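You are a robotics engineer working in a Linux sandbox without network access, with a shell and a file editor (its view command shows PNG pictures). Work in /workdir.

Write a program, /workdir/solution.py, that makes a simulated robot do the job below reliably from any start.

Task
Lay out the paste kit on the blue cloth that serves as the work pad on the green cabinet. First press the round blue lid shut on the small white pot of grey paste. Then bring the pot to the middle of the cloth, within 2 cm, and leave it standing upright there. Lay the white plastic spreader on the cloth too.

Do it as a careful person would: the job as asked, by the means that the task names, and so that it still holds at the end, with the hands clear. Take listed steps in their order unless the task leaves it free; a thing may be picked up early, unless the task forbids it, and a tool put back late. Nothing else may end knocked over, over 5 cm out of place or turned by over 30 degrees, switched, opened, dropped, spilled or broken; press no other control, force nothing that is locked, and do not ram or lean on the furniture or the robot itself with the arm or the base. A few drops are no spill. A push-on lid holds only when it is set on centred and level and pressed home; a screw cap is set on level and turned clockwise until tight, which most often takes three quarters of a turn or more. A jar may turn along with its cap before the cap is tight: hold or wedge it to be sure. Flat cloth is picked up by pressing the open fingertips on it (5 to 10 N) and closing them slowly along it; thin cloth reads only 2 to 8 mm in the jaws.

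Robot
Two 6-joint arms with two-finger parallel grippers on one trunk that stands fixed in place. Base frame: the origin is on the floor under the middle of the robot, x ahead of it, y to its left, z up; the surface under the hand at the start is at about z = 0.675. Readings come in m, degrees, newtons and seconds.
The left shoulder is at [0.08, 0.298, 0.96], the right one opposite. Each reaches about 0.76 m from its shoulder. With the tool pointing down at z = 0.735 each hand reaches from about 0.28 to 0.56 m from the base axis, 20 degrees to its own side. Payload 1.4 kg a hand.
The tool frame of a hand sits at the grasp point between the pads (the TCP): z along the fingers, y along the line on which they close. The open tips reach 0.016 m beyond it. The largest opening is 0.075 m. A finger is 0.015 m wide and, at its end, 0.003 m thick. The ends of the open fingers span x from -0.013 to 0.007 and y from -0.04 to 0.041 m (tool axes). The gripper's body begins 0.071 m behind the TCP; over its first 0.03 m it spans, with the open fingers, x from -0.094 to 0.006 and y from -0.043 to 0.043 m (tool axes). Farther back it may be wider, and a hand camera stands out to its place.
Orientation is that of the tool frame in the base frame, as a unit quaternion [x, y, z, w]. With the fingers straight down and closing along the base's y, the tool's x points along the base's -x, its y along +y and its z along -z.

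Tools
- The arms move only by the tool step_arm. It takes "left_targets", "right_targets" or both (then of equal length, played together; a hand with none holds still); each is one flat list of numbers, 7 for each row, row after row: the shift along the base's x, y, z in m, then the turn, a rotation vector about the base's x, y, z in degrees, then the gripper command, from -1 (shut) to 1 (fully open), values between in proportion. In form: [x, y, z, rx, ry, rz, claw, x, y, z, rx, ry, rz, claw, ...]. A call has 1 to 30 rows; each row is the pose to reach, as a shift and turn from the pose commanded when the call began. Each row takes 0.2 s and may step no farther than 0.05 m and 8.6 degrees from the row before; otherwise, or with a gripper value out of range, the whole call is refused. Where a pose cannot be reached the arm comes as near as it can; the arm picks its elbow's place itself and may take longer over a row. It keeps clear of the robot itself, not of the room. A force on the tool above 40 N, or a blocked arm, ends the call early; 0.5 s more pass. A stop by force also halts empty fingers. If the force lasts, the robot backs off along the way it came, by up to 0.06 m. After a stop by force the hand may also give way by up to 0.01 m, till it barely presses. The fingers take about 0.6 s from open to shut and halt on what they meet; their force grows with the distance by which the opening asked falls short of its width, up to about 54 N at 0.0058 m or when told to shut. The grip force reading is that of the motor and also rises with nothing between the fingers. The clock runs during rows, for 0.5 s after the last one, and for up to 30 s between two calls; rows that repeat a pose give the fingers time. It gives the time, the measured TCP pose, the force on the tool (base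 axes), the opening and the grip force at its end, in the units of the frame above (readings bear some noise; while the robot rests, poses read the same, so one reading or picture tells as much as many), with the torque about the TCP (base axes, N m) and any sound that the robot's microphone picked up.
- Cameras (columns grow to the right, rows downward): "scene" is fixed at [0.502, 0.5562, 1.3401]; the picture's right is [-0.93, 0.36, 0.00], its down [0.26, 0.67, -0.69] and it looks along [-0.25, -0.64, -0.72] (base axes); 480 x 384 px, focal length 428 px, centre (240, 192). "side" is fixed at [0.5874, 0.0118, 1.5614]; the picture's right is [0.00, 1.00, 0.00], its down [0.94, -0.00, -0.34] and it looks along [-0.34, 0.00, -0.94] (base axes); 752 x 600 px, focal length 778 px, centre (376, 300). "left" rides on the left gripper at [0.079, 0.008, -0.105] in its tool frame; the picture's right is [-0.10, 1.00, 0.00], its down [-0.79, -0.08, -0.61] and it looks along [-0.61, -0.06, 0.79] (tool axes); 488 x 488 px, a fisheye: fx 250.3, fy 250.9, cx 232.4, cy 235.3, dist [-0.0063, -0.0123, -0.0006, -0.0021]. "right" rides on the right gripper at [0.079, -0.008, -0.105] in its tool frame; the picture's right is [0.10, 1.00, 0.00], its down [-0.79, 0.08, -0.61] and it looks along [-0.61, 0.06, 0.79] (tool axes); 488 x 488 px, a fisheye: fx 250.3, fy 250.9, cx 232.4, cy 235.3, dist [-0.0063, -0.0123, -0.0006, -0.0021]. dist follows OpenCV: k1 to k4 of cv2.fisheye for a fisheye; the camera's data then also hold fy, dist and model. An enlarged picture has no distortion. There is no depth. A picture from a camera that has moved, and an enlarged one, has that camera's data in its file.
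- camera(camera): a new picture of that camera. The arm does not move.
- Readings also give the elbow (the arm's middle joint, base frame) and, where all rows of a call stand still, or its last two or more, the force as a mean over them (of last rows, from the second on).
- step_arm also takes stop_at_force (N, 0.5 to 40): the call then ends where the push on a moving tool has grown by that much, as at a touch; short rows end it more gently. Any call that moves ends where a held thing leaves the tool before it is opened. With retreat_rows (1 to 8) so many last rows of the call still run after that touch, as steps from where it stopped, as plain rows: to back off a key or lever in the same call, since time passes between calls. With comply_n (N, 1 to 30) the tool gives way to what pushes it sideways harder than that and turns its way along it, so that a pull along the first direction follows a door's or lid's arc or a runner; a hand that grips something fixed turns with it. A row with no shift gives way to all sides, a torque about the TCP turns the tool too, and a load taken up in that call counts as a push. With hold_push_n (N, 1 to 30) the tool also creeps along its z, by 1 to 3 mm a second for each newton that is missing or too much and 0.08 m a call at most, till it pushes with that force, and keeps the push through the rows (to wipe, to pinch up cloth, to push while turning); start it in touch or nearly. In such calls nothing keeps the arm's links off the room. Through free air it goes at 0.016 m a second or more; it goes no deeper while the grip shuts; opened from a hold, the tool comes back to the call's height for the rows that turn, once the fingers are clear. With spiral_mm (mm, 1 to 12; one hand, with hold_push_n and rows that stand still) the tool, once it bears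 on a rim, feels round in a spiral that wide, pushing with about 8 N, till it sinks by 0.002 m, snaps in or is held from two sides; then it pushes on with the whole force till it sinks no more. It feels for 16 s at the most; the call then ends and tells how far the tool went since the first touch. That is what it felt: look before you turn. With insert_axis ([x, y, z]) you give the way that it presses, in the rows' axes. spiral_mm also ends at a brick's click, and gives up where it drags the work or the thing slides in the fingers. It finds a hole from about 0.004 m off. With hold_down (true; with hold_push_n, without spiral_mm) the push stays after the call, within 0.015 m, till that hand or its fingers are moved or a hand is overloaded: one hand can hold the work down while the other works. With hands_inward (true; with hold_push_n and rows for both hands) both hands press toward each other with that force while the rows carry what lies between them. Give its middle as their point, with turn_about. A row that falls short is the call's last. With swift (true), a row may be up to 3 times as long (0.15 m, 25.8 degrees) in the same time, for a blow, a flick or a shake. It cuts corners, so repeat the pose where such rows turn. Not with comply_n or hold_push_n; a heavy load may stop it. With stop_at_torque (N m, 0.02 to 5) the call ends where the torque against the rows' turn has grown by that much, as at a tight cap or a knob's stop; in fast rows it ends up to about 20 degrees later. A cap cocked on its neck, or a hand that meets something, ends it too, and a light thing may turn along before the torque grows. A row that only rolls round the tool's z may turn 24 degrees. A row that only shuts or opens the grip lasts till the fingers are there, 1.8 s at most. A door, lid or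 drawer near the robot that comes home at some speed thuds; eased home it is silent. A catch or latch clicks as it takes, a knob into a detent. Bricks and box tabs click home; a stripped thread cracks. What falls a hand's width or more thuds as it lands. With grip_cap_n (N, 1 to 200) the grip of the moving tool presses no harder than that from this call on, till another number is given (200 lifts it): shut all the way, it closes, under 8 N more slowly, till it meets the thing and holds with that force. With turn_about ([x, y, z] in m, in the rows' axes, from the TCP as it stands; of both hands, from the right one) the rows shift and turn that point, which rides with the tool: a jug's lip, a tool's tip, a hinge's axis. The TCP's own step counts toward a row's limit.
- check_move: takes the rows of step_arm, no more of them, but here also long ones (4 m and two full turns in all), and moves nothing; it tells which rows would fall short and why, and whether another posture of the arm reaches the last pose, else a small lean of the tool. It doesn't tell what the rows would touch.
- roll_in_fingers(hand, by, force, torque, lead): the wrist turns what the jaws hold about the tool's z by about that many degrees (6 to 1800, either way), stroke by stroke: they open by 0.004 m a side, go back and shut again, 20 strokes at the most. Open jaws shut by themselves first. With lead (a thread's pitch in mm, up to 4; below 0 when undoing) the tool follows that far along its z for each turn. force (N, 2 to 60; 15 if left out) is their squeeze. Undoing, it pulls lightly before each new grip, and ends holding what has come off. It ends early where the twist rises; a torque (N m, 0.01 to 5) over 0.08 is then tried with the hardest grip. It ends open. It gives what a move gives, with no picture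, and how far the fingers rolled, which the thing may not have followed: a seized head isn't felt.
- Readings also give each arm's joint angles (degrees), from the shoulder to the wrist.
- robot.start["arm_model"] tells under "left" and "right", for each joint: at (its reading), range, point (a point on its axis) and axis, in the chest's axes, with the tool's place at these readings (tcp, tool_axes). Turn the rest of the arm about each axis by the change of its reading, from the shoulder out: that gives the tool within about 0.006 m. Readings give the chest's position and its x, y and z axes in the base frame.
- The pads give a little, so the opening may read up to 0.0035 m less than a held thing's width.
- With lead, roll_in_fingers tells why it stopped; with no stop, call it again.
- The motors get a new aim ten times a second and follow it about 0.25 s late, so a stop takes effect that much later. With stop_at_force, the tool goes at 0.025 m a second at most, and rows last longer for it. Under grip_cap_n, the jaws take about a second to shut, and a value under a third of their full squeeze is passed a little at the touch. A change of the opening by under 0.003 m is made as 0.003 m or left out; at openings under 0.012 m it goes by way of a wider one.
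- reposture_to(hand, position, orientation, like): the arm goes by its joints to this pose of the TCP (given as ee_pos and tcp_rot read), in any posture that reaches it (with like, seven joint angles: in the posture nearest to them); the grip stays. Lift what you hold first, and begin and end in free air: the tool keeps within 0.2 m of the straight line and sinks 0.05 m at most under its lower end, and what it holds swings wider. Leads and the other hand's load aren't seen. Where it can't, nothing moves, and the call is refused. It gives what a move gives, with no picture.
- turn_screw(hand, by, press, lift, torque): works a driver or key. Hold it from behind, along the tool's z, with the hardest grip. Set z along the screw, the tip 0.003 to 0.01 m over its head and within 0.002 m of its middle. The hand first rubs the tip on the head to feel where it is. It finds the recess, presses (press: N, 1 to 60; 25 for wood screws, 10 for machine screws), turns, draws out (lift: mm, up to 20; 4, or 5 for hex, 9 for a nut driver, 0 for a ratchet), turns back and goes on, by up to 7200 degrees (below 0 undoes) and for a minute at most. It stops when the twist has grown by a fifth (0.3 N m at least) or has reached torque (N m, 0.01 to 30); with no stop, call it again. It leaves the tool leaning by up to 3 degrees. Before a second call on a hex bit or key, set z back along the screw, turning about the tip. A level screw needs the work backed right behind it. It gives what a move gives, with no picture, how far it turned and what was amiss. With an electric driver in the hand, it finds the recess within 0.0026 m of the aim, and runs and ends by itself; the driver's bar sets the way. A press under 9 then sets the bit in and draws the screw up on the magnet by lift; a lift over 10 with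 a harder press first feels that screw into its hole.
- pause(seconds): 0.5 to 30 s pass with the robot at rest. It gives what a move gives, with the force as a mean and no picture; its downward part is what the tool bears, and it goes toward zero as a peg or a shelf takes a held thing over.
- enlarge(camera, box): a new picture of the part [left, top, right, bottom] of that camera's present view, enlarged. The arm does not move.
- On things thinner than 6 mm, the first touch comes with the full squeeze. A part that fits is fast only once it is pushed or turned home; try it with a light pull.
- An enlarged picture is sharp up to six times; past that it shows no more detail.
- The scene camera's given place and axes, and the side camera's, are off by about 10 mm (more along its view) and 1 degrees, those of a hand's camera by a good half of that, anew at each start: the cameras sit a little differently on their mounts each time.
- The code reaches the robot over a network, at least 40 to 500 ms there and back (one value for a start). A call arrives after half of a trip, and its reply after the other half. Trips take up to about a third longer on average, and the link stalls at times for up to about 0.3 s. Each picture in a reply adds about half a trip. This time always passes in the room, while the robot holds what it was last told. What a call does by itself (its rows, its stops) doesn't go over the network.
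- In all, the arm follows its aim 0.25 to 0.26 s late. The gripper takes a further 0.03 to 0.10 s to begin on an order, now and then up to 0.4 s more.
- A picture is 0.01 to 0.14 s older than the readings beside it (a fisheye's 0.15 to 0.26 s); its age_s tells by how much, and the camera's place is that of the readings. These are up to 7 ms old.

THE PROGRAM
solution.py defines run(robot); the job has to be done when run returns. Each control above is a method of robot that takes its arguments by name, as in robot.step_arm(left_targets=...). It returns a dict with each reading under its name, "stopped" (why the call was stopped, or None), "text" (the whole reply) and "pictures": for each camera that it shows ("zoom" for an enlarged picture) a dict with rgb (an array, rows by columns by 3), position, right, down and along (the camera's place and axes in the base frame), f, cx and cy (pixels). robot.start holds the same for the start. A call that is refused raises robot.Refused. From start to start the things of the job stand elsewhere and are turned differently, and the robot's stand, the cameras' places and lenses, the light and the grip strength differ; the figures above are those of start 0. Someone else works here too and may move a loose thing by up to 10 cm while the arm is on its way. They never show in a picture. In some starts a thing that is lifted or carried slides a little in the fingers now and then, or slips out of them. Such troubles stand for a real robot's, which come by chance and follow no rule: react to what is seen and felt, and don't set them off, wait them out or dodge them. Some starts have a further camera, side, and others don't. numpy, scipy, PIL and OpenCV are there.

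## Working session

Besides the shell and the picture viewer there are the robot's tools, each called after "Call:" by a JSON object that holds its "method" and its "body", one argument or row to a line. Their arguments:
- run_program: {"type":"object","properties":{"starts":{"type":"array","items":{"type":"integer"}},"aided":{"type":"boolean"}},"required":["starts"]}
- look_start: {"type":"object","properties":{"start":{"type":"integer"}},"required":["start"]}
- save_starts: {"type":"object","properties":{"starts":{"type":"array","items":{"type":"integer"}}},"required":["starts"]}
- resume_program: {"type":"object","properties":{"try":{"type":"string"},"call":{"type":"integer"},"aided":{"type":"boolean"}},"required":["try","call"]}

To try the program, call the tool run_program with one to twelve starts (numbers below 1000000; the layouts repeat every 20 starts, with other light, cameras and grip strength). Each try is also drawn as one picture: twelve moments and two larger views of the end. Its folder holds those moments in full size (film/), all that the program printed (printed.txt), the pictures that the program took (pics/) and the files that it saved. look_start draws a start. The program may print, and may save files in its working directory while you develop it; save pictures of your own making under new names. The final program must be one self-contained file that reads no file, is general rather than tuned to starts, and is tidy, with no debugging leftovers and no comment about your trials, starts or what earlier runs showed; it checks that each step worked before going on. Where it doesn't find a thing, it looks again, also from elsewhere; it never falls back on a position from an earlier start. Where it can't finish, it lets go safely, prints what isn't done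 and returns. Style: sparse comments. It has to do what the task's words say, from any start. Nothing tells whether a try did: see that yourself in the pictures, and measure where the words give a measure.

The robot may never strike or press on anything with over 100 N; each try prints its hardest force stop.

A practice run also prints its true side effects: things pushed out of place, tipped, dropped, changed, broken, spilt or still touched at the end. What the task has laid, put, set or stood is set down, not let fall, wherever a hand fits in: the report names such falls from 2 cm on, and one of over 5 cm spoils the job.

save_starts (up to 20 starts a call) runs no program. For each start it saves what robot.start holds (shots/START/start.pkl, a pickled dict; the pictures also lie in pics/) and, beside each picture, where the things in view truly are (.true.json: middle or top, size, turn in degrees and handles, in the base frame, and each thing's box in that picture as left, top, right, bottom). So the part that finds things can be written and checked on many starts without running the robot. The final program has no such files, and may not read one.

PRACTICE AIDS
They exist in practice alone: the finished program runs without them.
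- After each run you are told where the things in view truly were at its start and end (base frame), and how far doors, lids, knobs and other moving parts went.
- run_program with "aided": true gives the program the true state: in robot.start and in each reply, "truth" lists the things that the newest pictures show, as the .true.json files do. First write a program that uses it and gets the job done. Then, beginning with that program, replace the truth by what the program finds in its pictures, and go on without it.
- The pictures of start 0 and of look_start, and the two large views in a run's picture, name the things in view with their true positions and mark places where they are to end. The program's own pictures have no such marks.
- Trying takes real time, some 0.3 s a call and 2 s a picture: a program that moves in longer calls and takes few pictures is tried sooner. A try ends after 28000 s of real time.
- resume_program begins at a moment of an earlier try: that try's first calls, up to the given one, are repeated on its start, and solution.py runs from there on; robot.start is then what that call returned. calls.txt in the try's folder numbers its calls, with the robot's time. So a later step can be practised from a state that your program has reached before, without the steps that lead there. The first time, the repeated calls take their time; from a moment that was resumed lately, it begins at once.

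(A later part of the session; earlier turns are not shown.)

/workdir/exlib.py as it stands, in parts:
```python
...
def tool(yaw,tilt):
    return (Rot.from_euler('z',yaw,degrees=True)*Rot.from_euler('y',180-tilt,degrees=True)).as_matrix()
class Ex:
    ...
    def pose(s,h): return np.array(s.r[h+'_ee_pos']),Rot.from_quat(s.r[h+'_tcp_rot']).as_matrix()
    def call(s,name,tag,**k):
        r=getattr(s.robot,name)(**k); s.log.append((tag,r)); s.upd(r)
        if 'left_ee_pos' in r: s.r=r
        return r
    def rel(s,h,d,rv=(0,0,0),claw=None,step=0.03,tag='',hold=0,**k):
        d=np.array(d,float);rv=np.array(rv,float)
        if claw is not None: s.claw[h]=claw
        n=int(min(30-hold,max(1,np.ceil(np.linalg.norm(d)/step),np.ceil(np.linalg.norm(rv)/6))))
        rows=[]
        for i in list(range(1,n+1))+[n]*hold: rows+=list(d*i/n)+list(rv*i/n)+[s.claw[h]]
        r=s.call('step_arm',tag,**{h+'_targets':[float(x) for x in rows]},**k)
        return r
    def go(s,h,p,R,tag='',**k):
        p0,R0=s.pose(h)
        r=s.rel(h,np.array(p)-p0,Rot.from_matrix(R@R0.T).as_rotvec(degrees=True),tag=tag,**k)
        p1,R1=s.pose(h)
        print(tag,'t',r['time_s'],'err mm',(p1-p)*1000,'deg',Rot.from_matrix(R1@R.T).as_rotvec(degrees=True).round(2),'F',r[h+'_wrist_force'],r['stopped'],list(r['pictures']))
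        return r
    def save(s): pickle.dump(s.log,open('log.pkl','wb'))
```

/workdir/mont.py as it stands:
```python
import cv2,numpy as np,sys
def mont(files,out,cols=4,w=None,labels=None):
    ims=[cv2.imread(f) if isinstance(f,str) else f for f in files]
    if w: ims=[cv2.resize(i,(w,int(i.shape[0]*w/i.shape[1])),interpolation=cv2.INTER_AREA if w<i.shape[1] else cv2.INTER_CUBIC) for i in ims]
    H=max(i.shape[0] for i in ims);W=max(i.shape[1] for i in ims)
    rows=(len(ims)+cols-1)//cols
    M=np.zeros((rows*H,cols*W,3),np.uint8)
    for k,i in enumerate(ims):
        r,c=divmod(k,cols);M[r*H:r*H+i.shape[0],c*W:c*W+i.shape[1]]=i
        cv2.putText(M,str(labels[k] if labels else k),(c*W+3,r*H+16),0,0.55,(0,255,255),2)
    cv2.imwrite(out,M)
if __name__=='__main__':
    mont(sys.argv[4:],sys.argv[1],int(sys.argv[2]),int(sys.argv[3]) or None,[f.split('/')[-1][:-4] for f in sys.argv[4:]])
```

View /workdir/v/m.png

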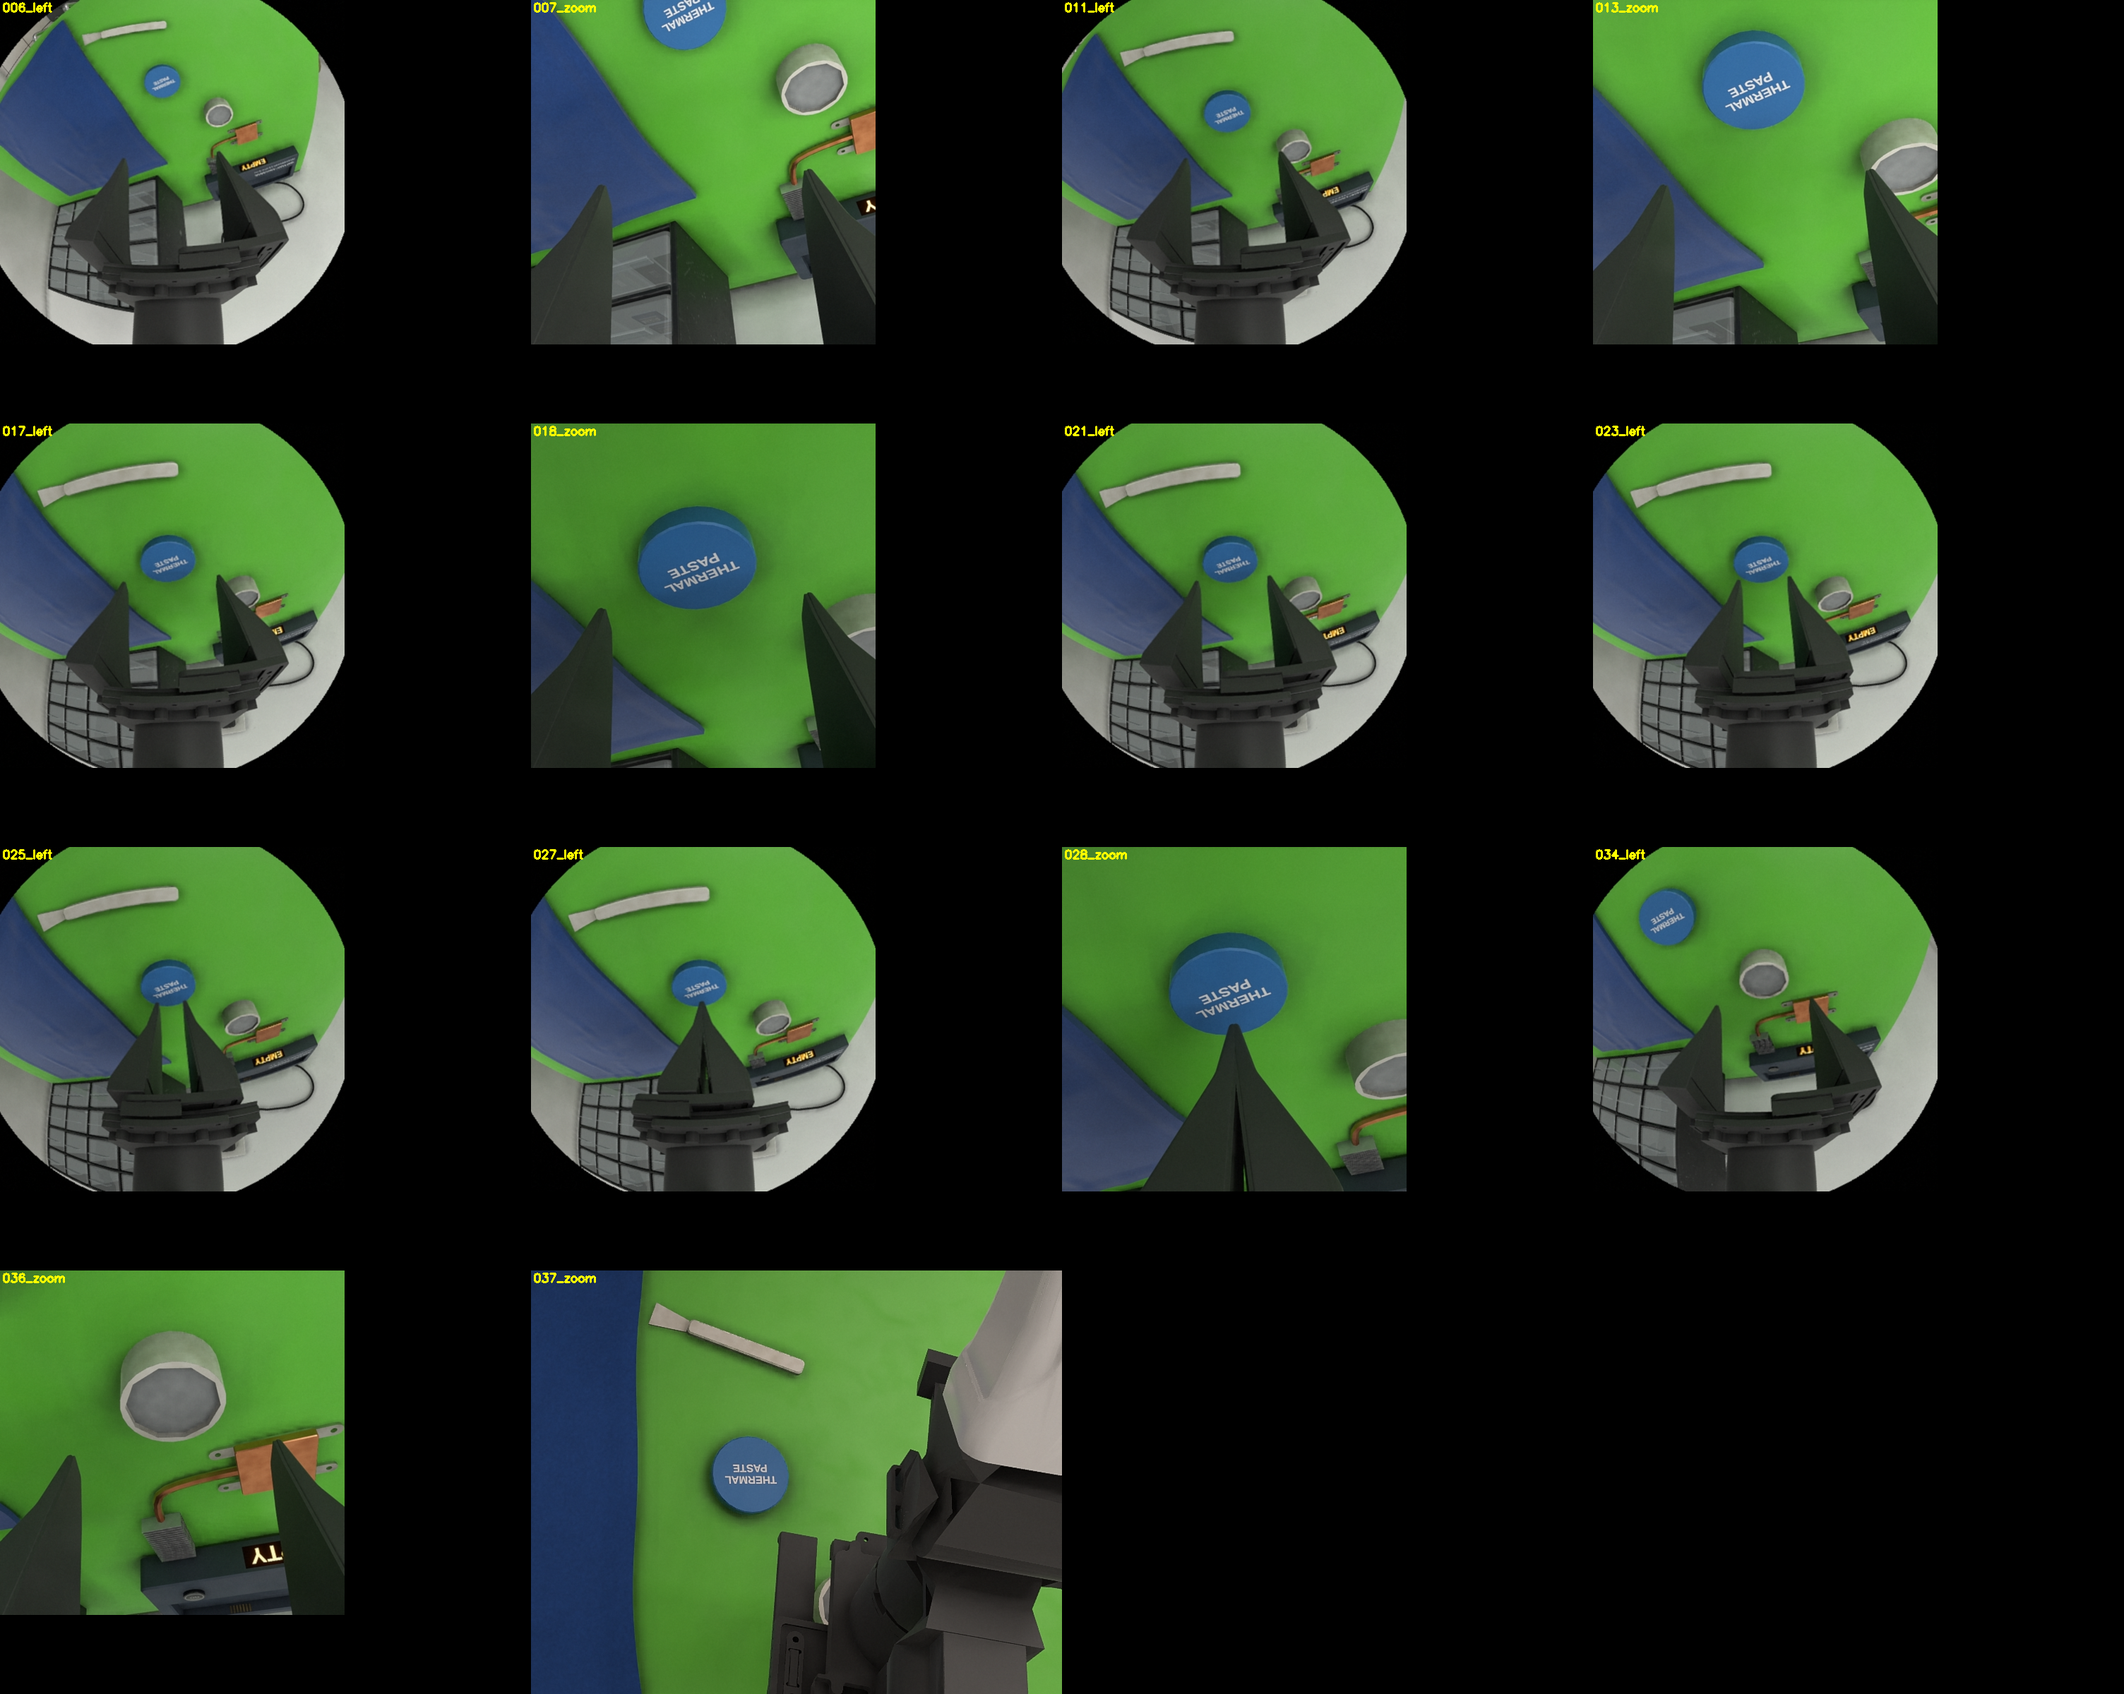

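```bash
cd /workdir; python3 -c "
import cv2,numpy as np
a=cv2.imread('runs/002_start0/pics/036_zoom.png')[70:260,150:340];b=cv2.imread('runs/002_start0/pics/018_zoom.png')[95:285,140:330]
cv2.imwrite('v/m.png',cv2.resize(np.hstack([a,b]),None,fx=3.2,fy=3.2,interpolation=cv2.INTER_CUBIC))"
python3 -c "
import pickle
L=pickle.load(open('/workdir/runs/002_start0/log.pkl','rb'))
print(L[1][1].keys()); print(L[5][1].keys(), L[5][1]['text'][:600]); print(L[6][1]['text'][:600]); print(L[6][1]['truth'][:3])"
```

```text
dict_keys(['stopped', 'text', 'time_s', 'left_ee_pos', 'left_tcp_rot', 'left_wrist_force', 'left_ft_torque', 'left_grip_width', 'left_gripper_force', 'left_joint angles', 'left_elbow', 'right_ee_pos', 'right_tcp_rot', 'right_wrist_force', 'right_ft_torque', 'right_grip_width', 'right_gripper_force', 'right_joint angles', 'right_elbow', "right joints allow a turn about the tool's z of", 'chest position', 'chest axes', 'truth', 'pictures'])
dict_keys(['stopped', 'text', 'taken', 'truth', 'pictures']) taken
2.12 times; it has an f, cx and cy of its own
[{'name': 'thermal paste pot', 'centre': [0.523, 0.227, 0.685], 'size': [0.044, 0.044, 0.02], 'yaw': 37.0, 'tilt': 0, 'foot_top_z': [0.675, 0.695]}, {'name': 'microfibre cloth', 'centre': [0.451, -0.061, 0.678], 'corners': [[0.606, -0.223, 0.678], [0.608, 0.1, 0.68], [0.286, 0.108, 0.678], [0.283, -0.215, 0.679]], 'top_z': 0.681, 'own_corners': [[0.286, 0.108, 0.678], [0.283, -0.215, 0.679], [0.606, -0.223, 0.678], [0.608, 0.1, 0.68]], 'lies_open': 1.0}, {'name': 'plastic paste spreader', 'centre': [0.35, 0.161, 0.678], 'size': [0.105, 0.016, 0.006], 'yaw': 68.0, 'tilt': 0, 'foot_top_z': [0.675, 0.681]}]
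```

View /workdir/v/m.png

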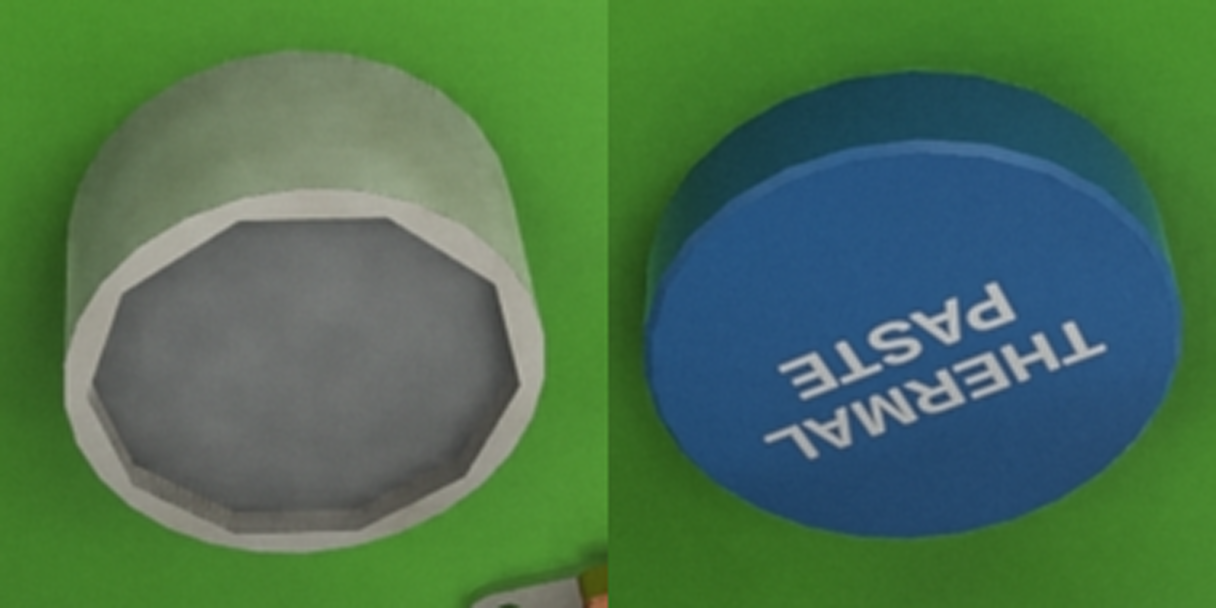

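```bash
cd /workdir; cat > stats.py <<'E'
import pickle,json,numpy as np,cv2
from scipy.spatial.transform import Rotation as Rot
np.set_printoptions(precision=3,suppress=True,linewidth=200)
for s in range(20):
    d=pickle.load(open(f'shots/{s}/start.pkl','rb'))
    for h in ['left']:
        p=d['pictures'][h];R=Rot.from_quat(d[h+'_tcp_rot']).as_matrix()
        print(s,R.T@(p['position']-d[h+'_ee_pos']),R.T@p['along'],p['f'],p['cx'],p['cy'],p['rgb'].shape,d['pictures']['scene']['f'],d['pictures']['scene']['rgb'].shape,d['pictures']['side']['f'],d['pictures']['side']['rgb'].shape)
out={}
for s in range(20):
    d=pickle.load(open(f'shots/{s}/start.pkl','rb'))
    for c in ['scene','side','left','right']:
        im=d['pictures'][c]['rgb'].astype(float)
        T={t['name']:t for t in json.load(open(f'shots/{s}/pics/000_{c}.true.json'))['things']}
        r,g,b=im[...,0],im[...,1],im[...,2]
        G=(g>1.25*r)&(g>1.5*b)&(g>50)
        out.setdefault('green',[]).append(np.median(im[G],0))
        for n in ['paste pot lid','microfibre cloth','thermal paste pot']:
            if n in T and 'box' in T[n]:
                l,t,rr,bb=T[n]['box'];w=rr-l;hh=bb-t
                sub=im[t+hh//4:bb-hh//4,l+w//4:rr-w//4].reshape(-1,3)
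                if n!='thermal paste pot': sub=sub[(sub[:,2]>1.3*sub[:,0])]
                if len(sub)>10: out.setdefault(n,[]).append(np.median(sub,0))
for n,v in out.items():
    v=np.array(v);print(n,len(v))
    for nm,x in (('G',v[:,1]),('R/G',v[:,0]/v[:,1]),('B/G',v[:,2]/v[:,1])): print('   ',nm,np.percentile(x,[0,5,25,50,75,95,100]))
E
python3 stats.py
```

```text
0 [ 0.079  0.007 -0.105] [-0.609 -0.059  0.791] 250.3 232.4 235.3 (488, 488, 3) 427.5 (384, 480, 3) 778.5 (600, 752, 3)
1 [ 0.079  0.008 -0.105] [-0.609 -0.06   0.791] 250.3 232.4 235.3 (488, 488, 3) 527.5 (384, 480, 3) 771.1 (600, 752, 3)
2 [ 0.079  0.008 -0.105] [-0.61  -0.059  0.79 ] 250.3 232.4 235.3 (488, 488, 3) 527.5 (384, 480, 3) 824.2 (600, 752, 3)
3 [ 0.079  0.008 -0.105] [-0.61  -0.061  0.79 ] 250.3 232.4 235.3 (488, 488, 3) 496.1 (384, 480, 3) 731.9 (600, 752, 3)
4 [ 0.079  0.008 -0.105] [-0.611 -0.059  0.79 ] 250.3 232.4 235.3 (488, 488, 3) 505.9 (384, 480, 3) 597.0 (600, 752, 3)
5 [ 0.079  0.008 -0.105] [-0.61  -0.061  0.79 ] 250.3 232.4 235.3 (488, 488, 3) 527.5 (384, 480, 3) 824.2 (600, 752, 3)
6 [ 0.079  0.008 -0.105] [-0.611 -0.059  0.789] 250.3 232.4 235.3 (488, 488, 3) 434.3 (384, 480, 3) 568.9 (600, 752, 3)
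7 [ 0.079  0.008 -0.105] [-0.61  -0.058  0.791] 250.3 232.4 235.3 (488, 488, 3) 527.5 (384, 480, 3) 675.1 (600, 752, 3)
8 [ 0.079  0.008 -0.105] [-0.607 -0.062  0.792] 250.3 232.4 235.3 (488, 488, 3) 462.5 (384, 480, 3) 824.2 (600, 752, 3)
9 [ 0.079  0.008 -0.105] [-0.61 -0.06  0.79] 250.3 232.4 235.3 (488, 488, 3) 443.3 (384, 480, 3) 824.2 (600, 752, 3)
10 [ 0.079  0.008 -0.105] [-0.608 -0.06   0.791] 250.3 232.4 235.3 (488, 488, 3) 527.5 (384, 480, 3) 698.0 (600, 752, 3)
11 [ 0.079  0.008 -0.105] [-0.61 -0.06  0.79] 250.3 232.4 235.3 (488, 488, 3) 468.1 (384, 480, 3) 744.8 (600, 752, 3)
12 [ 0.079  0.008 -0.105] [-0.609 -0.059  0.791] 250.3 232.4 235.3 (488, 488, 3) 488.9 (384, 480, 3) 679.2 (600, 752, 3)
13 [ 0.079  0.008 -0.105] [-0.61  -0.062  0.79 ] 250.3 232.4 235.3 (488, 488, 3) 527.5 (384, 480, 3) 757.0 (600, 752, 3)
14 [ 0.079  0.008 -0.105] [-0.61  -0.061  0.79 ] 250.3 232.4 235.3 (488, 488, 3) 522.0 (384, 480, 3) 824.2 (600, 752, 3)
15 [ 0.079  0.008 -0.105] [-0.61 -0.06  0.79] 250.3 232.4 235.3 (488, 488, 3) 522.2 (384, 480, 3) 820.5 (600, 752, 3)
16 [ 0.079  0.008 -0.105] [-0.609 -0.061  0.791] 250.3 232.4 235.3 (488, 488, 3) 527.5 (384, 480, 3) 824.2 (600, 752, 3)
17 [ 0.079  0.008 -0.105] [-0.609 -0.059  0.791] 250.3 232.4 235.3 (488, 488, 3) 527.5 (384, 480, 3) 653.0 (600, 752, 3)
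18 [ 0.079  0.008 -0.105] [-0.61 -0.06  0.79] 250.3 232.4 235.3 (488, 488, 3) 463.3 (384, 480, 3) 824.2 (600, 752, 3)
19 [ 0.079  0.008 -0.105] [-0.607 -0.06   0.792] 250.3 232.4 235.3 (488, 488, 3) 527.5 (384, 480, 3) 824.2 (600, 752, 3)
green 80
    G [115.   125.85 145.   153.   166.5  187.   203.  ]
    R/G [0.511 0.527 0.558 0.574 0.596 0.632 0.665]
    B/G [0.318 0.333 0.357 0.382 0.413 0.448 0.47 ]
paste pot lid 79
    G [ 80.   84.   95.  107.  116.  129.9 146. ]
    R/G [0.532 0.545 0.574 0.62  0.66  0.713 0.746]
    B/G [1.288 1.323 1.377 1.428 1.455 1.512 1.6  ]
microfibre cloth 75
    G [42.  46.4 51.  59.  66.  75.  93. ]
    R/G [0.5   0.54  0.571 0.607 0.681 0.795 0.818]
    B/G [1.448 1.546 1.679 1.77  1.838 1.914 2.064]
thermal paste pot 77
    G [ 93.   99.4 112.  125.5 139.  151.4 171.5]
    R/G [0.905 0.936 0.962 0.992 1.015 1.037 1.086]
    B/G [0.881 0.902 0.957 0.982 1.    1.045 1.102]
```

```bash
cd /workdir; cat > vis0.py <<'E'
import numpy as np, cv2
from scipy.spatial.transform import Rotation as Rot
from scipy import ndimage as ndi
UP=np.array([0.,0.,1.])
def unit(v): return v/np.linalg.norm(v,axis=-1,keepdims=True)
class View:
    def __init__(s,pic):
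        s.rgb=np.asarray(pic['rgb'],np.float32); s.pos=np.array(pic['position'],float)
        s.axes=Rot.from_matrix(np.array([pic['right'],pic['down'],pic['along']],float)).as_matrix()
        s.f=np.array([pic['f'],pic.get('fy',pic['f'])]); s.c=np.array([pic['cx'],pic['cy']])
        s.dist=np.array(pic['dist']) if pic.get('model')=='fisheye' else None
    def bend(s,t): return t*np.polyval(np.r_[s.dist[::-1],1.0],t*t)
    def project(s,P):
        q=(np.asarray(P)-s.pos)@s.axes.T
        if s.dist is None: return q[...,:2]/np.maximum(q[...,2:],1e-6)*s.f+s.c
        r=np.maximum(np.linalg.norm(q[...,:2],axis=-1,keepdims=True),1e-9)
        return q[...,:2]/r*s.bend(np.minimum(np.arctan2(r,q[...,2:]),1.4))*s.f+s.c
    def rays(s,px):
        m=(np.asarray(px,float)-s.c)/s.f
        if s.dist is None: q=np.concatenate([m,np.ones_like(m[...,:1])],-1)
        else:
            r=np.maximum(np.linalg.norm(m,axis=-1,keepdims=True),1e-9); g=np.linspace(0,1.4,200); t=np.interp(r,s.bend(g),g)
            q=np.concatenate([m/r*np.sin(t),np.cos(t)],-1)
        return unit(q@s.axes)
    def sample(s,px,img=None):
        px=np.asarray(px,np.float32)-0.5
        return cv2.remap(s.rgb if img is None else img,px[...,0],px[...,1],cv2.INTER_LINEAR)
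def outline(cam,c,n,r,h,m=40):
    """silhouette points, a second point a little along the edge, kind"""
    d=cam-c; u=unit(d-n*(d@n)); v=np.cross(n,u)
    a0=np.arccos(min(r/max(d@u,1e-6),0.999))
    def ring(a,z): return c+n*z+r*(np.cos(a)[:,None]*u+np.sin(a)[:,None]*v)
    near=np.linspace(-a0,a0,m+2)[1:-1]; far=np.linspace(a0,2*np.pi-a0,m+12)[1:-1]
    P=[ring(near,0),ring(far,h),ring(near,h)];T=[ring(near+.01,0),ring(far+.01,h),ring(near+.01,h)]
    K=[0]*m+[1]*len(far)+[2]*m
    for sg in (1,-1):
        z=np.linspace(.15,.85,6)[:,None]*h
        P.append(ring(np.full(6,sg*a0),z));T.append(ring(np.full(6,sg*a0),z+sg*1e-4));K+=[3]*6
    return np.vstack(P),np.vstack(T),np.array(K)
def edges(view,c,n,r,h,reach):
    P,T,K=outline(view.pos,c,n,r,h)
    p=view.project(P);t=unit(view.project(T)-p);nr=np.stack([t[:,1],-t[:,0]],1)
    mid=view.project(c+n*h*np.where(K==2,1,.5)[:,None]); nr*=np.sign(((p-mid)*nr).sum(1))[:,None]
    s=np.arange(-reach-4,reach+4.01,.5)
    prof=np.mean([view.sample(p[:,None]+nr[:,None]*s[None,:,None]+t[:,None]*k) for k in (-1,0,1)],0)
    sil=prof[...,2]-0.35*prof[...,1]; lum=prof[...,2]
    f=np.where((K==2)[:,None],lum,sil)
    g=-ndi.gaussian_filter1d(f,2.0,axis=1,order=1)
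    g[:,:8]=0;g[:,-8:]=0
    i=np.clip(g.argmax(1),1,len(s)-2);j=np.arange(len(i))
    a,b,cc=g[j,i-1],g[j,i],g[j,i+1]
    off=s[i]+0.25*(a-cc)/np.minimum(a-2*b+cc,-1e-6)
    ok=(b>1.5)&(i>8)&(i<len(s)-9)
    return p+nr*off[:,None],nr,ok,K
def fit(view,c,n,r,h,kinds=(0,1,2,3),reaches=(25,10,4,3),sig=0.1):
    n0=n.copy()
    for reach in reaches:
        q,nr,ok,K=edges(view,c,n,r,h,reach); ok&=np.isin(K,kinds)
        if reach>5: ok&=K!=2
        for it in range(4):
            def res(x):
                nn=unit(n+np.r_[x[3:],0]); return ((view.project(outline(view.pos,c+x[:3],nn,r,h)[0])-q)*nr).sum(1)[ok]
            e=res(np.zeros(5));J=np.stack([(res(np.eye(5)[k]*1e-5)-e)/1e-5 for k in range(5)],1)
            sc=max(0.3,1.5*np.median(abs(e))); w=1/(1+(e/sc/1.5)**2)/sc**2
            A=J.T@(J*w[:,None]);b=J.T@(w*e)
            A[3,3]+=sig**-2;A[4,4]+=sig**-2;b[3:]+=(n-n0)[:2]/sig**2
            x=-np.linalg.solve(A,b);c=c+x[:3];n=unit(n+np.r_[x[3:],0])
    return c,n,np.median(abs(e)),np.sqrt(np.diag(np.linalg.inv(A))),(q,ok)
E
cat > t1.py <<'E'
from vis0 import *
import pickle
np.set_printoptions(precision=2,suppress=True,linewidth=200)
L=pickle.load(open('runs/002_start0/log.pkl','rb'))
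ims=[]
for i,(tag,r) in enumerate(L):
    for k,p in r['pictures'].items():
        if tag in('cam','zoom'):
            v=View(p); im=p['rgb'][...,::-1].copy()
            for nm,c0,R,H in (('lid',[0.44,0.17,0.675],0.0245,0.01),('pot',[0.523,0.227,0.675],0.022,0.02)):
                px=v.project(np.array(c0))
                if not (60<px[0]<430 and 50<px[1]<430): continue
                for kinds in ((0,1,3),(0,1,2,3)):
                    try: c,n,e,sd,(q,ok)=fit(v,np.array(c0),UP,R,H,kinds,reaches=(25,25,10,4,3) if k=='zoom' else (12,12,6,3,2))
                    except Exception as ex: print('fail');continue
                    print(i,k,nm,len(kinds),'dc mm',(c-c0)*1000,'n deg',np.degrees(n[:2]),'res %.2f'%e,'sd',sd[:3]*1000,np.degrees(sd[3:]))
                for a in q[ok]: im[int(a[1])%im.shape[0],int(a[0])%im.shape[1]]=(0,0,255)
            if k=='zoom': ims.append(im[:488,:488])
cv2.imwrite('v/m.png',np.hstack([ims[1],ims[2],ims[4]]))
E
python3 t1.py
```

```text
5 left lid 3 dc mm [ 8.53 -1.94  1.57] n deg [9.12 0.96] res 0.26 sd [0.29 0.14 0.6 ] [0.65 0.76]
5 left lid 4 dc mm [ 8.28 -1.82  2.07] n deg [9.15 0.43] res 0.26 sd [0.29 0.14 0.61] [0.66 0.71]
5 left pot 3 dc mm [4.28 0.78 4.91] n deg [-0.13  1.35] res 0.05 sd [0.42 0.12 0.42] [0.73 0.57]
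5 left pot 4 dc mm [4.61 0.83 4.72] n deg [-1.88  1.  ] res 0.08 sd [0.32 0.09 0.35] [0.24 0.3 ]
6 zoom pot 3 dc mm [5.55 0.96 3.32] n deg [-0.28  1.21] res 0.06 sd [0.17 0.05 0.17] [0.3  0.22]
6 zoom pot 4 dc mm [5.45 0.95 3.41] n deg [-0.11  1.17] res 0.07 sd [0.13 0.04 0.14] [0.1  0.11]
10 left lid 3 dc mm [ 8.83 -0.08  2.68] n deg [10.69 -0.75] res 0.53 sd [0.49 0.22 0.71] [0.69 0.8 ]
10 left lid 4 dc mm [8.28 0.15 3.41] n deg [11.22 -0.18] res 0.55 sd [0.48 0.22 0.7 ] [0.7  0.78]
10 left pot 3 dc mm [3.39 2.91 4.33] n deg [-0.29  0.91] res 0.08 sd [0.44 0.1  0.34] [0.42 0.46]
10 left pot 4 dc mm [4.56 3.02 3.45] n deg [-1.55  1.55] res 0.12 sd [0.33 0.09 0.26] [0.17 0.23]
11 zoom lid 3 dc mm [7.2  0.62 2.61] n deg [0.01 1.28] res 0.17 sd [0.08 0.03 0.11] [0.17 0.19]
11 zoom lid 4 dc mm [7.33 0.58 2.38] n deg [-0.74  1.36] res 0.20 sd [0.07 0.03 0.09] [0.1  0.12]
11 zoom pot 3 dc mm [14.57  4.94 -8.49] n deg [ 4.42 -0.52] res 0.23 sd [0.4  0.11 0.33] [0.26 0.38]
11 zoom pot 4 dc mm [13.75  4.61 -7.74] n deg [4.75 0.73] res 0.31 sd [0.42 0.11 0.35] [0.27 0.27]
15 left lid 3 dc mm [6.87 1.12 3.01] n deg [0.41 1.72] res 0.09 sd [0.15 0.06 0.16] [0.23 0.26]
15 left lid 4 dc mm [7.15 1.04 2.62] n deg [-0.72  1.79] res 0.21 sd [0.14 0.06 0.15] [0.17 0.18]
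15 left pot 3 dc mm [-20.43  -3.31  19.26] n deg [7.27 6.49] res 0.23 sd [0.59 0.19 0.4 ] [0.4  0.67]
15 left pot 4 dc mm [-20.46  -3.52  19.48] n deg [6.89 7.35] res 0.20 sd [0.82 0.24 0.55] [0.4  0.52]
16 zoom lid 3 dc mm [7.14 1.23 3.05] n deg [0.15 1.22] res 0.14 sd [0.07 0.03 0.07] [0.11 0.12]
16 zoom lid 4 dc mm [7.24 1.19 2.83] n deg [-0.62  1.38] res 0.17 sd [0.06 0.03 0.06] [0.07 0.08]
18 left lid 3 dc mm [7.54 1.62 2.37] n deg [-0.15  2.1 ] res 0.08 sd [0.16 0.06 0.17] [0.24 0.27]
18 left lid 4 dc mm [7.68 1.56 2.12] n deg [-1.09  1.9 ] res 0.15 sd [0.14 0.06 0.14] [0.16 0.18]
18 left pot 3 dc mm [17.02  7.38 -3.81] n deg [-7.23  0.04] res 0.11 sd [1.19 0.29 0.67] [0.77 0.57]
18 left pot 4 dc mm [24.24  8.95 -7.83] n deg [-11.79   0.42] res 0.22 sd [0.8  0.23 0.45] [0.52 0.49]
20 left lid 3 dc mm [7.67 1.67 2.21] n deg [-0.32  1.75] res 0.09 sd [0.15 0.06 0.17] [0.24 0.26]
20 left lid 4 dc mm [7.73 1.63 2.03] n deg [-1.13  1.84] res 0.12 sd [0.13 0.06 0.14] [0.15 0.17]
20 left pot 3 dc mm [4.98 4.65 3.1 ] n deg [-1.54  0.66] res 0.11 sd [0.4  0.08 0.22] [0.3  0.33]
20 left pot 4 dc mm [4.9  4.59 3.14] n deg [-1.6   1.05] res 0.14 sd [0.3  0.07 0.17] [0.14 0.17]
22 left lid 3 dc mm [7.39 1.39 2.34] n deg [-0.13  2.  ] res 0.12 sd [0.15 0.06 0.17] [0.25 0.28]
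22 left lid 4 dc mm [7.47 1.35 2.16] n deg [-1.    1.98] res 0.18 sd [0.13 0.06 0.14] [0.16 0.18]
22 left pot 3 dc mm [4.22 4.17 3.46] n deg [-1.5   0.64] res 0.09 sd [0.41 0.09 0.22] [0.3  0.33]
22 left pot 4 dc mm [4.24 4.12 3.46] n deg [-1.55  1.23] res 0.11 sd [0.31 0.08 0.17] [0.14 0.17]
24 left lid 3 dc mm [7.28 1.61 2.6 ] n deg [0.04 1.78] res 0.10 sd [0.15 0.07 0.17] [0.25 0.26]
24 left lid 4 dc mm [7.42 1.55 2.36] n deg [-0.97  1.88] res 0.15 sd [0.13 0.06 0.14] [0.16 0.17]
24 left pot 3 dc mm [5.26 4.47 3.  ] n deg [-1.79  1.1 ] res 0.10 sd [0.39 0.08 0.22] [0.29 0.32]
24 left pot 4 dc mm [4.97 4.4  3.14] n deg [-1.77  1.16] res 0.10 sd [0.3  0.07 0.16] [0.14 0.17]
25 zoom lid 3 dc mm [7.12 1.81 2.97] n deg [-0.01  1.24] res 0.17 sd [0.07 0.03 0.08] [0.12 0.13]
25 zoom lid 4 dc mm [7.28 1.76 2.74] n deg [-0.71  1.45] res 0.23 sd [0.07 0.03 0.07] [0.09 0.09]
30 left lid 3 dc mm [9.48 1.56 2.98] n deg [-1.51  2.27] res 0.09 sd [0.05 0.11 0.18] [0.39 0.39]
30 left lid 4 dc mm [9.47 1.53 2.91] n deg [-1.31  2.82] res 0.12 sd [0.04 0.09 0.14] [0.25 0.2 ]
30 left pot 3 dc mm [7.23 5.28 4.75] n deg [-1.07  1.16] res 0.07 sd [0.16 0.06 0.14] [0.43 0.32]
30 left pot 4 dc mm [7.08 5.3  4.89] n deg [-0.69  1.14] res 0.07 sd [0.11 0.05 0.12] [0.13 0.16]
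31 zoom pot 3 dc mm [7.32 5.33 4.73] n deg [-0.47  1.21] res 0.10 sd [0.07 0.03 0.07] [0.19 0.14]
31 zoom pot 4 dc mm [7.26 5.36 4.79] n deg [-0.25  1.06] res 0.12 sd [0.05 0.02 0.05] [0.06 0.07]
32 zoom lid 3 dc mm [ -6.98   2.04 -23.83] n deg [-9.33  9.33] res 0.30 sd [0.23 0.24 1.22] [0.55 0.56]
32 zoom lid 4 dc mm [ -6.82   1.91 -23.05] n deg [-9.68  9.17] res 0.30 sd [0.23 0.23 1.19] [0.5  0.53]
```

```bash
cd /workdir; cat >> vis0.py <<'E'
def tips(view,p,R,width,dbg=None):
    """fingertip midpoint in the tool frame as the camera sees it"""
    rays=[]
    for sg in (1,-1):
        g=np.arange(-0.02,0.02,0.0002)
        tip=p+R@np.array([0.0,sg*(width/2+0.0015),0.016])
        w=unit(tip-view.pos); a=unit(R[:,2]-w*(R[:,2]@w)); b=np.cross(w,a)
        P=tip+g[:,None,None]*a+g[None,:,None]*b
        im=cv2.GaussianBlur(view.sample(view.project(P)),(0,0),1.0)
        top=im.max(2); dark=(top<85)&(im[...,2]<1.3*im[...,0]+6)&(im[...,1]<1.45*im[...,2]+6)
        dark=ndi.binary_opening(dark,iterations=2)
        lab,n=ndi.label(dark)
        if dbg is not None: dbg.append(np.hstack([im,np.dstack([dark]*3)*255]))
        k=lab[0][lab[0]>0]
        if not len(k): return None
        m=lab==np.bincount(k).argmax()
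        end=np.nonzero(m.any(1))[0].max()
        if end>len(g)-8 or end<30: return None
        wid=m[end-10].sum()*0.2
        if not 1<wid<7: return None
        col=np.nonzero(m[end-7:end-2])[1].mean()
        rays.append(unit(tip+g[end]*a+(g[0]+col*0.0002)*b-view.pos)@R)
    t=np.linalg.lstsq(np.stack([rays[0],-rays[1]],1),np.array([0,width+0.003,0]),rcond=None)[0]
    return (view.pos-p)@R+(rays[0]*t[0]+rays[1]*t[1])/2, np.linalg.norm(rays[0]*t[0]-rays[1]*t[1]-[0,width+.003,0])
E
cat > t2.py <<'E'
from vis0 import *
import pickle
np.set_printoptions(precision=1,suppress=True,linewidth=200)
dbg=[]
for h in ('left','right'):
    A=[]
    for s in range(20):
        d=pickle.load(open(f'shots/{s}/start.pkl','rb'))
        r=tips(View(d['pictures'][h]),np.array(d[h+'_ee_pos']),Rot.from_quat(d[h+'_tcp_rot']).as_matrix(),0.075,dbg)
        if r: print(h,s,r[0]*1000,round(r[1]*1000,1));A.append(r[0]*1000)
    print(np.mean(A,0),np.std(A,0))
L=pickle.load(open('runs/002_start0/log.pkl','rb'))
for tag,r in L:
    if 'left_ee_pos' in r: d=r
    if tag in ('cam','zoom'):
        t=tips(View(list(r['pictures'].values())[0]),np.array(d['left_ee_pos']),Rot.from_quat(d['left_tcp_rot']).as_matrix(),d['left_grip_width'])
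        if t: print(tag,d['left_grip_width'],t[0]*1000,round(t[1]*1000,1))
from mont import mont
mont([x[...,::-1].astype(np.uint8) for x in dbg[:12]],'v/m.png',4,300)
E
python3 t2.py
```

```text
left 0 [-1.7  5.4 12.1] 0.4
left 1 [ 3.8 -4.5 14.9] 1.0
left 2 [ 9.4 -0.4 12.2] 1.2
left 3 [ 4.1  7.8 22.1] 1.3
left 4 [ 0.   2.9 15.9] 1.5
left 5 [ 3.6  8.1 12.7] 0.8
left 6 [ 1.8  1.3 15. ] 0.4
left 7 [11.7  2.6 10. ] 1.1
left 8 [ 8.4 -4.9 19.4] 0.4
left 9 [ 9.4 -0.1 17.5] 1.4
left 10 [ 4.7 -5.5 12.7] 2.1
left 11 [3.1 6.  8.4] 2.0
left 12 [-4.5  3.3 17.2] 1.8
left 13 [-3.2  2.6 18.6] 1.0
left 14 [ 8.2 -0.4  7.3] 0.1
left 15 [ 3.8  0.9 19.7] 1.3
left 16 [-3.2 -3.2 16.9] 0.7
left 18 [2.6 3.7 7.1] 0.6
left 19 [ 6.6  0.2 11.1] 0.3
[ 3.6  1.4 14.3] [4.5 3.9 4.2]
right 0 [ 8.7  2.1 11.2] 0.8
right 1 [ 5.1 -5.6 19.6] 0.0
right 2 [10.5 -3.7  2. ] 0.0
right 3 [ 1.2 -9.  18.1] 0.7
right 4 [-9.6  7.1 18.1] 1.0
right 5 [ 4.  -1.5 17.1] 0.9
right 6 [10.5  2.6 16.1] 0.0
right 7 [ 4.  -0.5 20.1] 1.3
right 8 [-1.5  5.8  7.1] 0.9
right 9 [ 2.8 -2.5 10.6] 0.3
right 10 [ 9.  -1.7  5.4] 0.0
right 11 [9.7 1.6 4.8] 0.2
right 12 [ 2.3  1.4 17.1] 0.1
right 13 [ 6.1 -3.7  7.3] 0.8
right 14 [ 7.4 -3.3  6.9] 0.5
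right 15 [-0.5  7.1 17.3] 0.5
right 16 [ 7.2 -6.2 23.9] 0.3
right 17 [ 3.4 -0.5 10.8] 0.1
right 18 [ 0.3  3.1 16.6] 0.2
right 19 [ 3.4  2.4 17.1] 0.0
[ 4.2 -0.2 13.4] [4.8 4.3 6. ]
cam 0.0751 [-2.   5.6 12.9] 0.9
zoom 0.0751 [-1.8  5.7 13. ] 0.8
cam 0.0751 [-1.1  5.8 13.4] 0.5
zoom 0.0751 [-1.2  5.8 13.4] 0.1
cam 0.0751 [-1.8  5.5 11.3] 0.7
zoom 0.0751 [-1.8  5.6 12.7] 0.4
cam 0.0561 [-1.5  5.6 12. ] 0.6
cam 0.0381 [-1.4  5.6 12.2] 0.7
cam 0.019 [1.7 5.3 8.3] 0.3
cam 0.0 [ 2979.8    96.3 -4334.1] 0.8
zoom 0.0 [ 2495.4    73.5 -3654.1] 0.9
cam 0.0748 [-0.8  6.  11.3] 0.0
zoom 0.0748 [-1.3  5.9 12.8] 0.5
```

```bash
cd /workdir; cat > ex2.py <<'E'
def run(robot):
    e=Ex(robot)
    try: main(e)
    finally: e.save()
def short(r,h='left'):
    t=[l for l in r['text'].split('\n') if not l.startswith(('left','right','chest','time'))]
    print('   ',r['time_s'],r[h+'_ee_pos'],'F',r[h+'_wrist_force'],'T',r[h+'_ft_torque'],'w',r[h+'_grip_width'],r[h+'_gripper_force'],'stopped',r['stopped'],t)
def main(e):
    lid=np.array(e.truth['paste pot lid']['centre'])-[0,0,0.005]; pot=np.array(e.truth['thermal paste pot']['centre'])-[0,0,0.01]
    e.go('right',[0.30,-0.33,0.93],tool(-5,0),'park')
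    def zoom(box=[140,100,340,300]): return View(e.call('enlarge','zoom',camera='left',box=box)['pictures']['zoom'])
    def side(c):
        for cam in ('scene','side'):
            v=View(e.robot.start['pictures'][cam]);q=v.project(c);w=0.07*v.f[0]/np.linalg.norm(c-v.pos)
            try: e.call('enlarge','ext',camera=cam,box=[int(q[0]-w),int(q[1]-w*.8),int(q[0]+w),int(q[1]+w*.8)])
            except Exception as ex: print(ex)
    TH=15
    yaw=np.degrees(np.arctan2(lid[1]-0.3,lid[0]-0.06))
    R0=tool(yaw,TH)
    for k in range(2): e.go('left',lid+[0,0,0.045],R0,'hover')
    v=zoom();p,R=e.pose('left')
    tip=tips(v,p,R,0.075)[0]-[0.003,0,0];print('tip',tip)
    c,n,res,sd,_=fit(v,lid,UP,0.0245,0.01,(0,1,3),(40,25,10,4,3));print('lid',c,np.degrees(n),res)
    E=Rot.align_vectors([UP],[n])[0].as_matrix()
    R1=E.T@R0
    for hh in (0.015,0.0025):
        d=E@(c+n*hh-(p+R@tip))
        tgt=p+R@tip+d-R1@tip
        for k in range(2): e.go('left',tgt,R1,'down')
        v=zoom();p,R=e.pose('left')
        c,n,res,sd,_=fit(v,c,n,0.0245,0.01,(0,1,3),(20,10,4,3));print('lid',c,np.degrees(n),res,'tip-lid',(p+R@tip-c)*1000)
    side(lid)
    short(e.rel('left',[0,0,0],claw=-1,grip_cap_n=40,hold=2))
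    short(e.rel('left',[0,0,0.06],step=0.02))
    v=zoom();p1,R1=e.pose('left')
    cl,nl,res,sd,_=fit(v,p1+R1@R.T@(c-p),n,0.0245,0.01,(0,1,3),(20,10,4,3));print('held',cl,np.degrees(nl),res)
    lt=R1.T@(cl-p1);ln=R1.T@nl;print('in tool',lt*1000,ln)
    yaw2=np.degrees(np.arctan2(pot[1]-0.3,pot[0]-0.06))
    R2=Rot.from_euler('z',yaw2-yaw,degrees=True).as_matrix()@R1
    cp=pot+(c-lid);npot=n
    for hh in (0.06,0.06,0.028,0.024):
        tgt=cp+npot*0+UP*hh-R2@lt if hh==0.06 and not hasattr(e,'seen') else p+E@(cp+npot*hh-(p+R@lt))+R@lt-R2@lt
        for k in range(2): e.go('left',tgt,R2,'over')
        e.seen=1
        v=zoom();p,R=e.pose('left')
        if hh>0.05: cp,npot,res,sd,_=fit(v,cp,npot,0.022,0.02,(0,1,2,3),(25,25,10,4,3))
        else: cp,npot,res,sd,_=fit(v,cp,npot,0.022,0.02,(0,3),(10,10,4,3),sig=1e-4)
        cl,nl,res2,sd2,_=fit(v,p+R@lt,R@ln,0.0245,0.01,(0,1,3),(4,3))
        E=Rot.align_vectors([UP],[npot])[0].as_matrix()
        print('pot',cp,np.degrees(npot),res,sd,'lid-pot',E@(p+R@lt-cp)*1000,'seen',E@(cl-cp)*1000,'tilt',np.degrees(E@R@ln))
        if hh>0.05: R2=Rot.align_vectors([npot],[R@ln])[0].as_matrix()@R
    side(pot)
    d=-E@(p+R@lt-cp);d[2]=0
    short(e.rel('left',d+[0,0,-0.016],step=0.003,stop_at_force=6))
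    zoom()
    short(e.rel('left',[0,0,0],hold=10,hold_push_n=25,insert_axis=[0,0,-1]))
    print(e.truth['paste pot lid'],e.truth['thermal paste pot'])
    zoom();side(pot)
    short(e.rel('left',[0,0,0.03],step=0.01))
    zoom()
    print(e.truth['paste pot lid'],e.truth['thermal paste pot'])
E
cat exlib.py vis0.py ex2.py > solution.py
```

```text
(no output)
```

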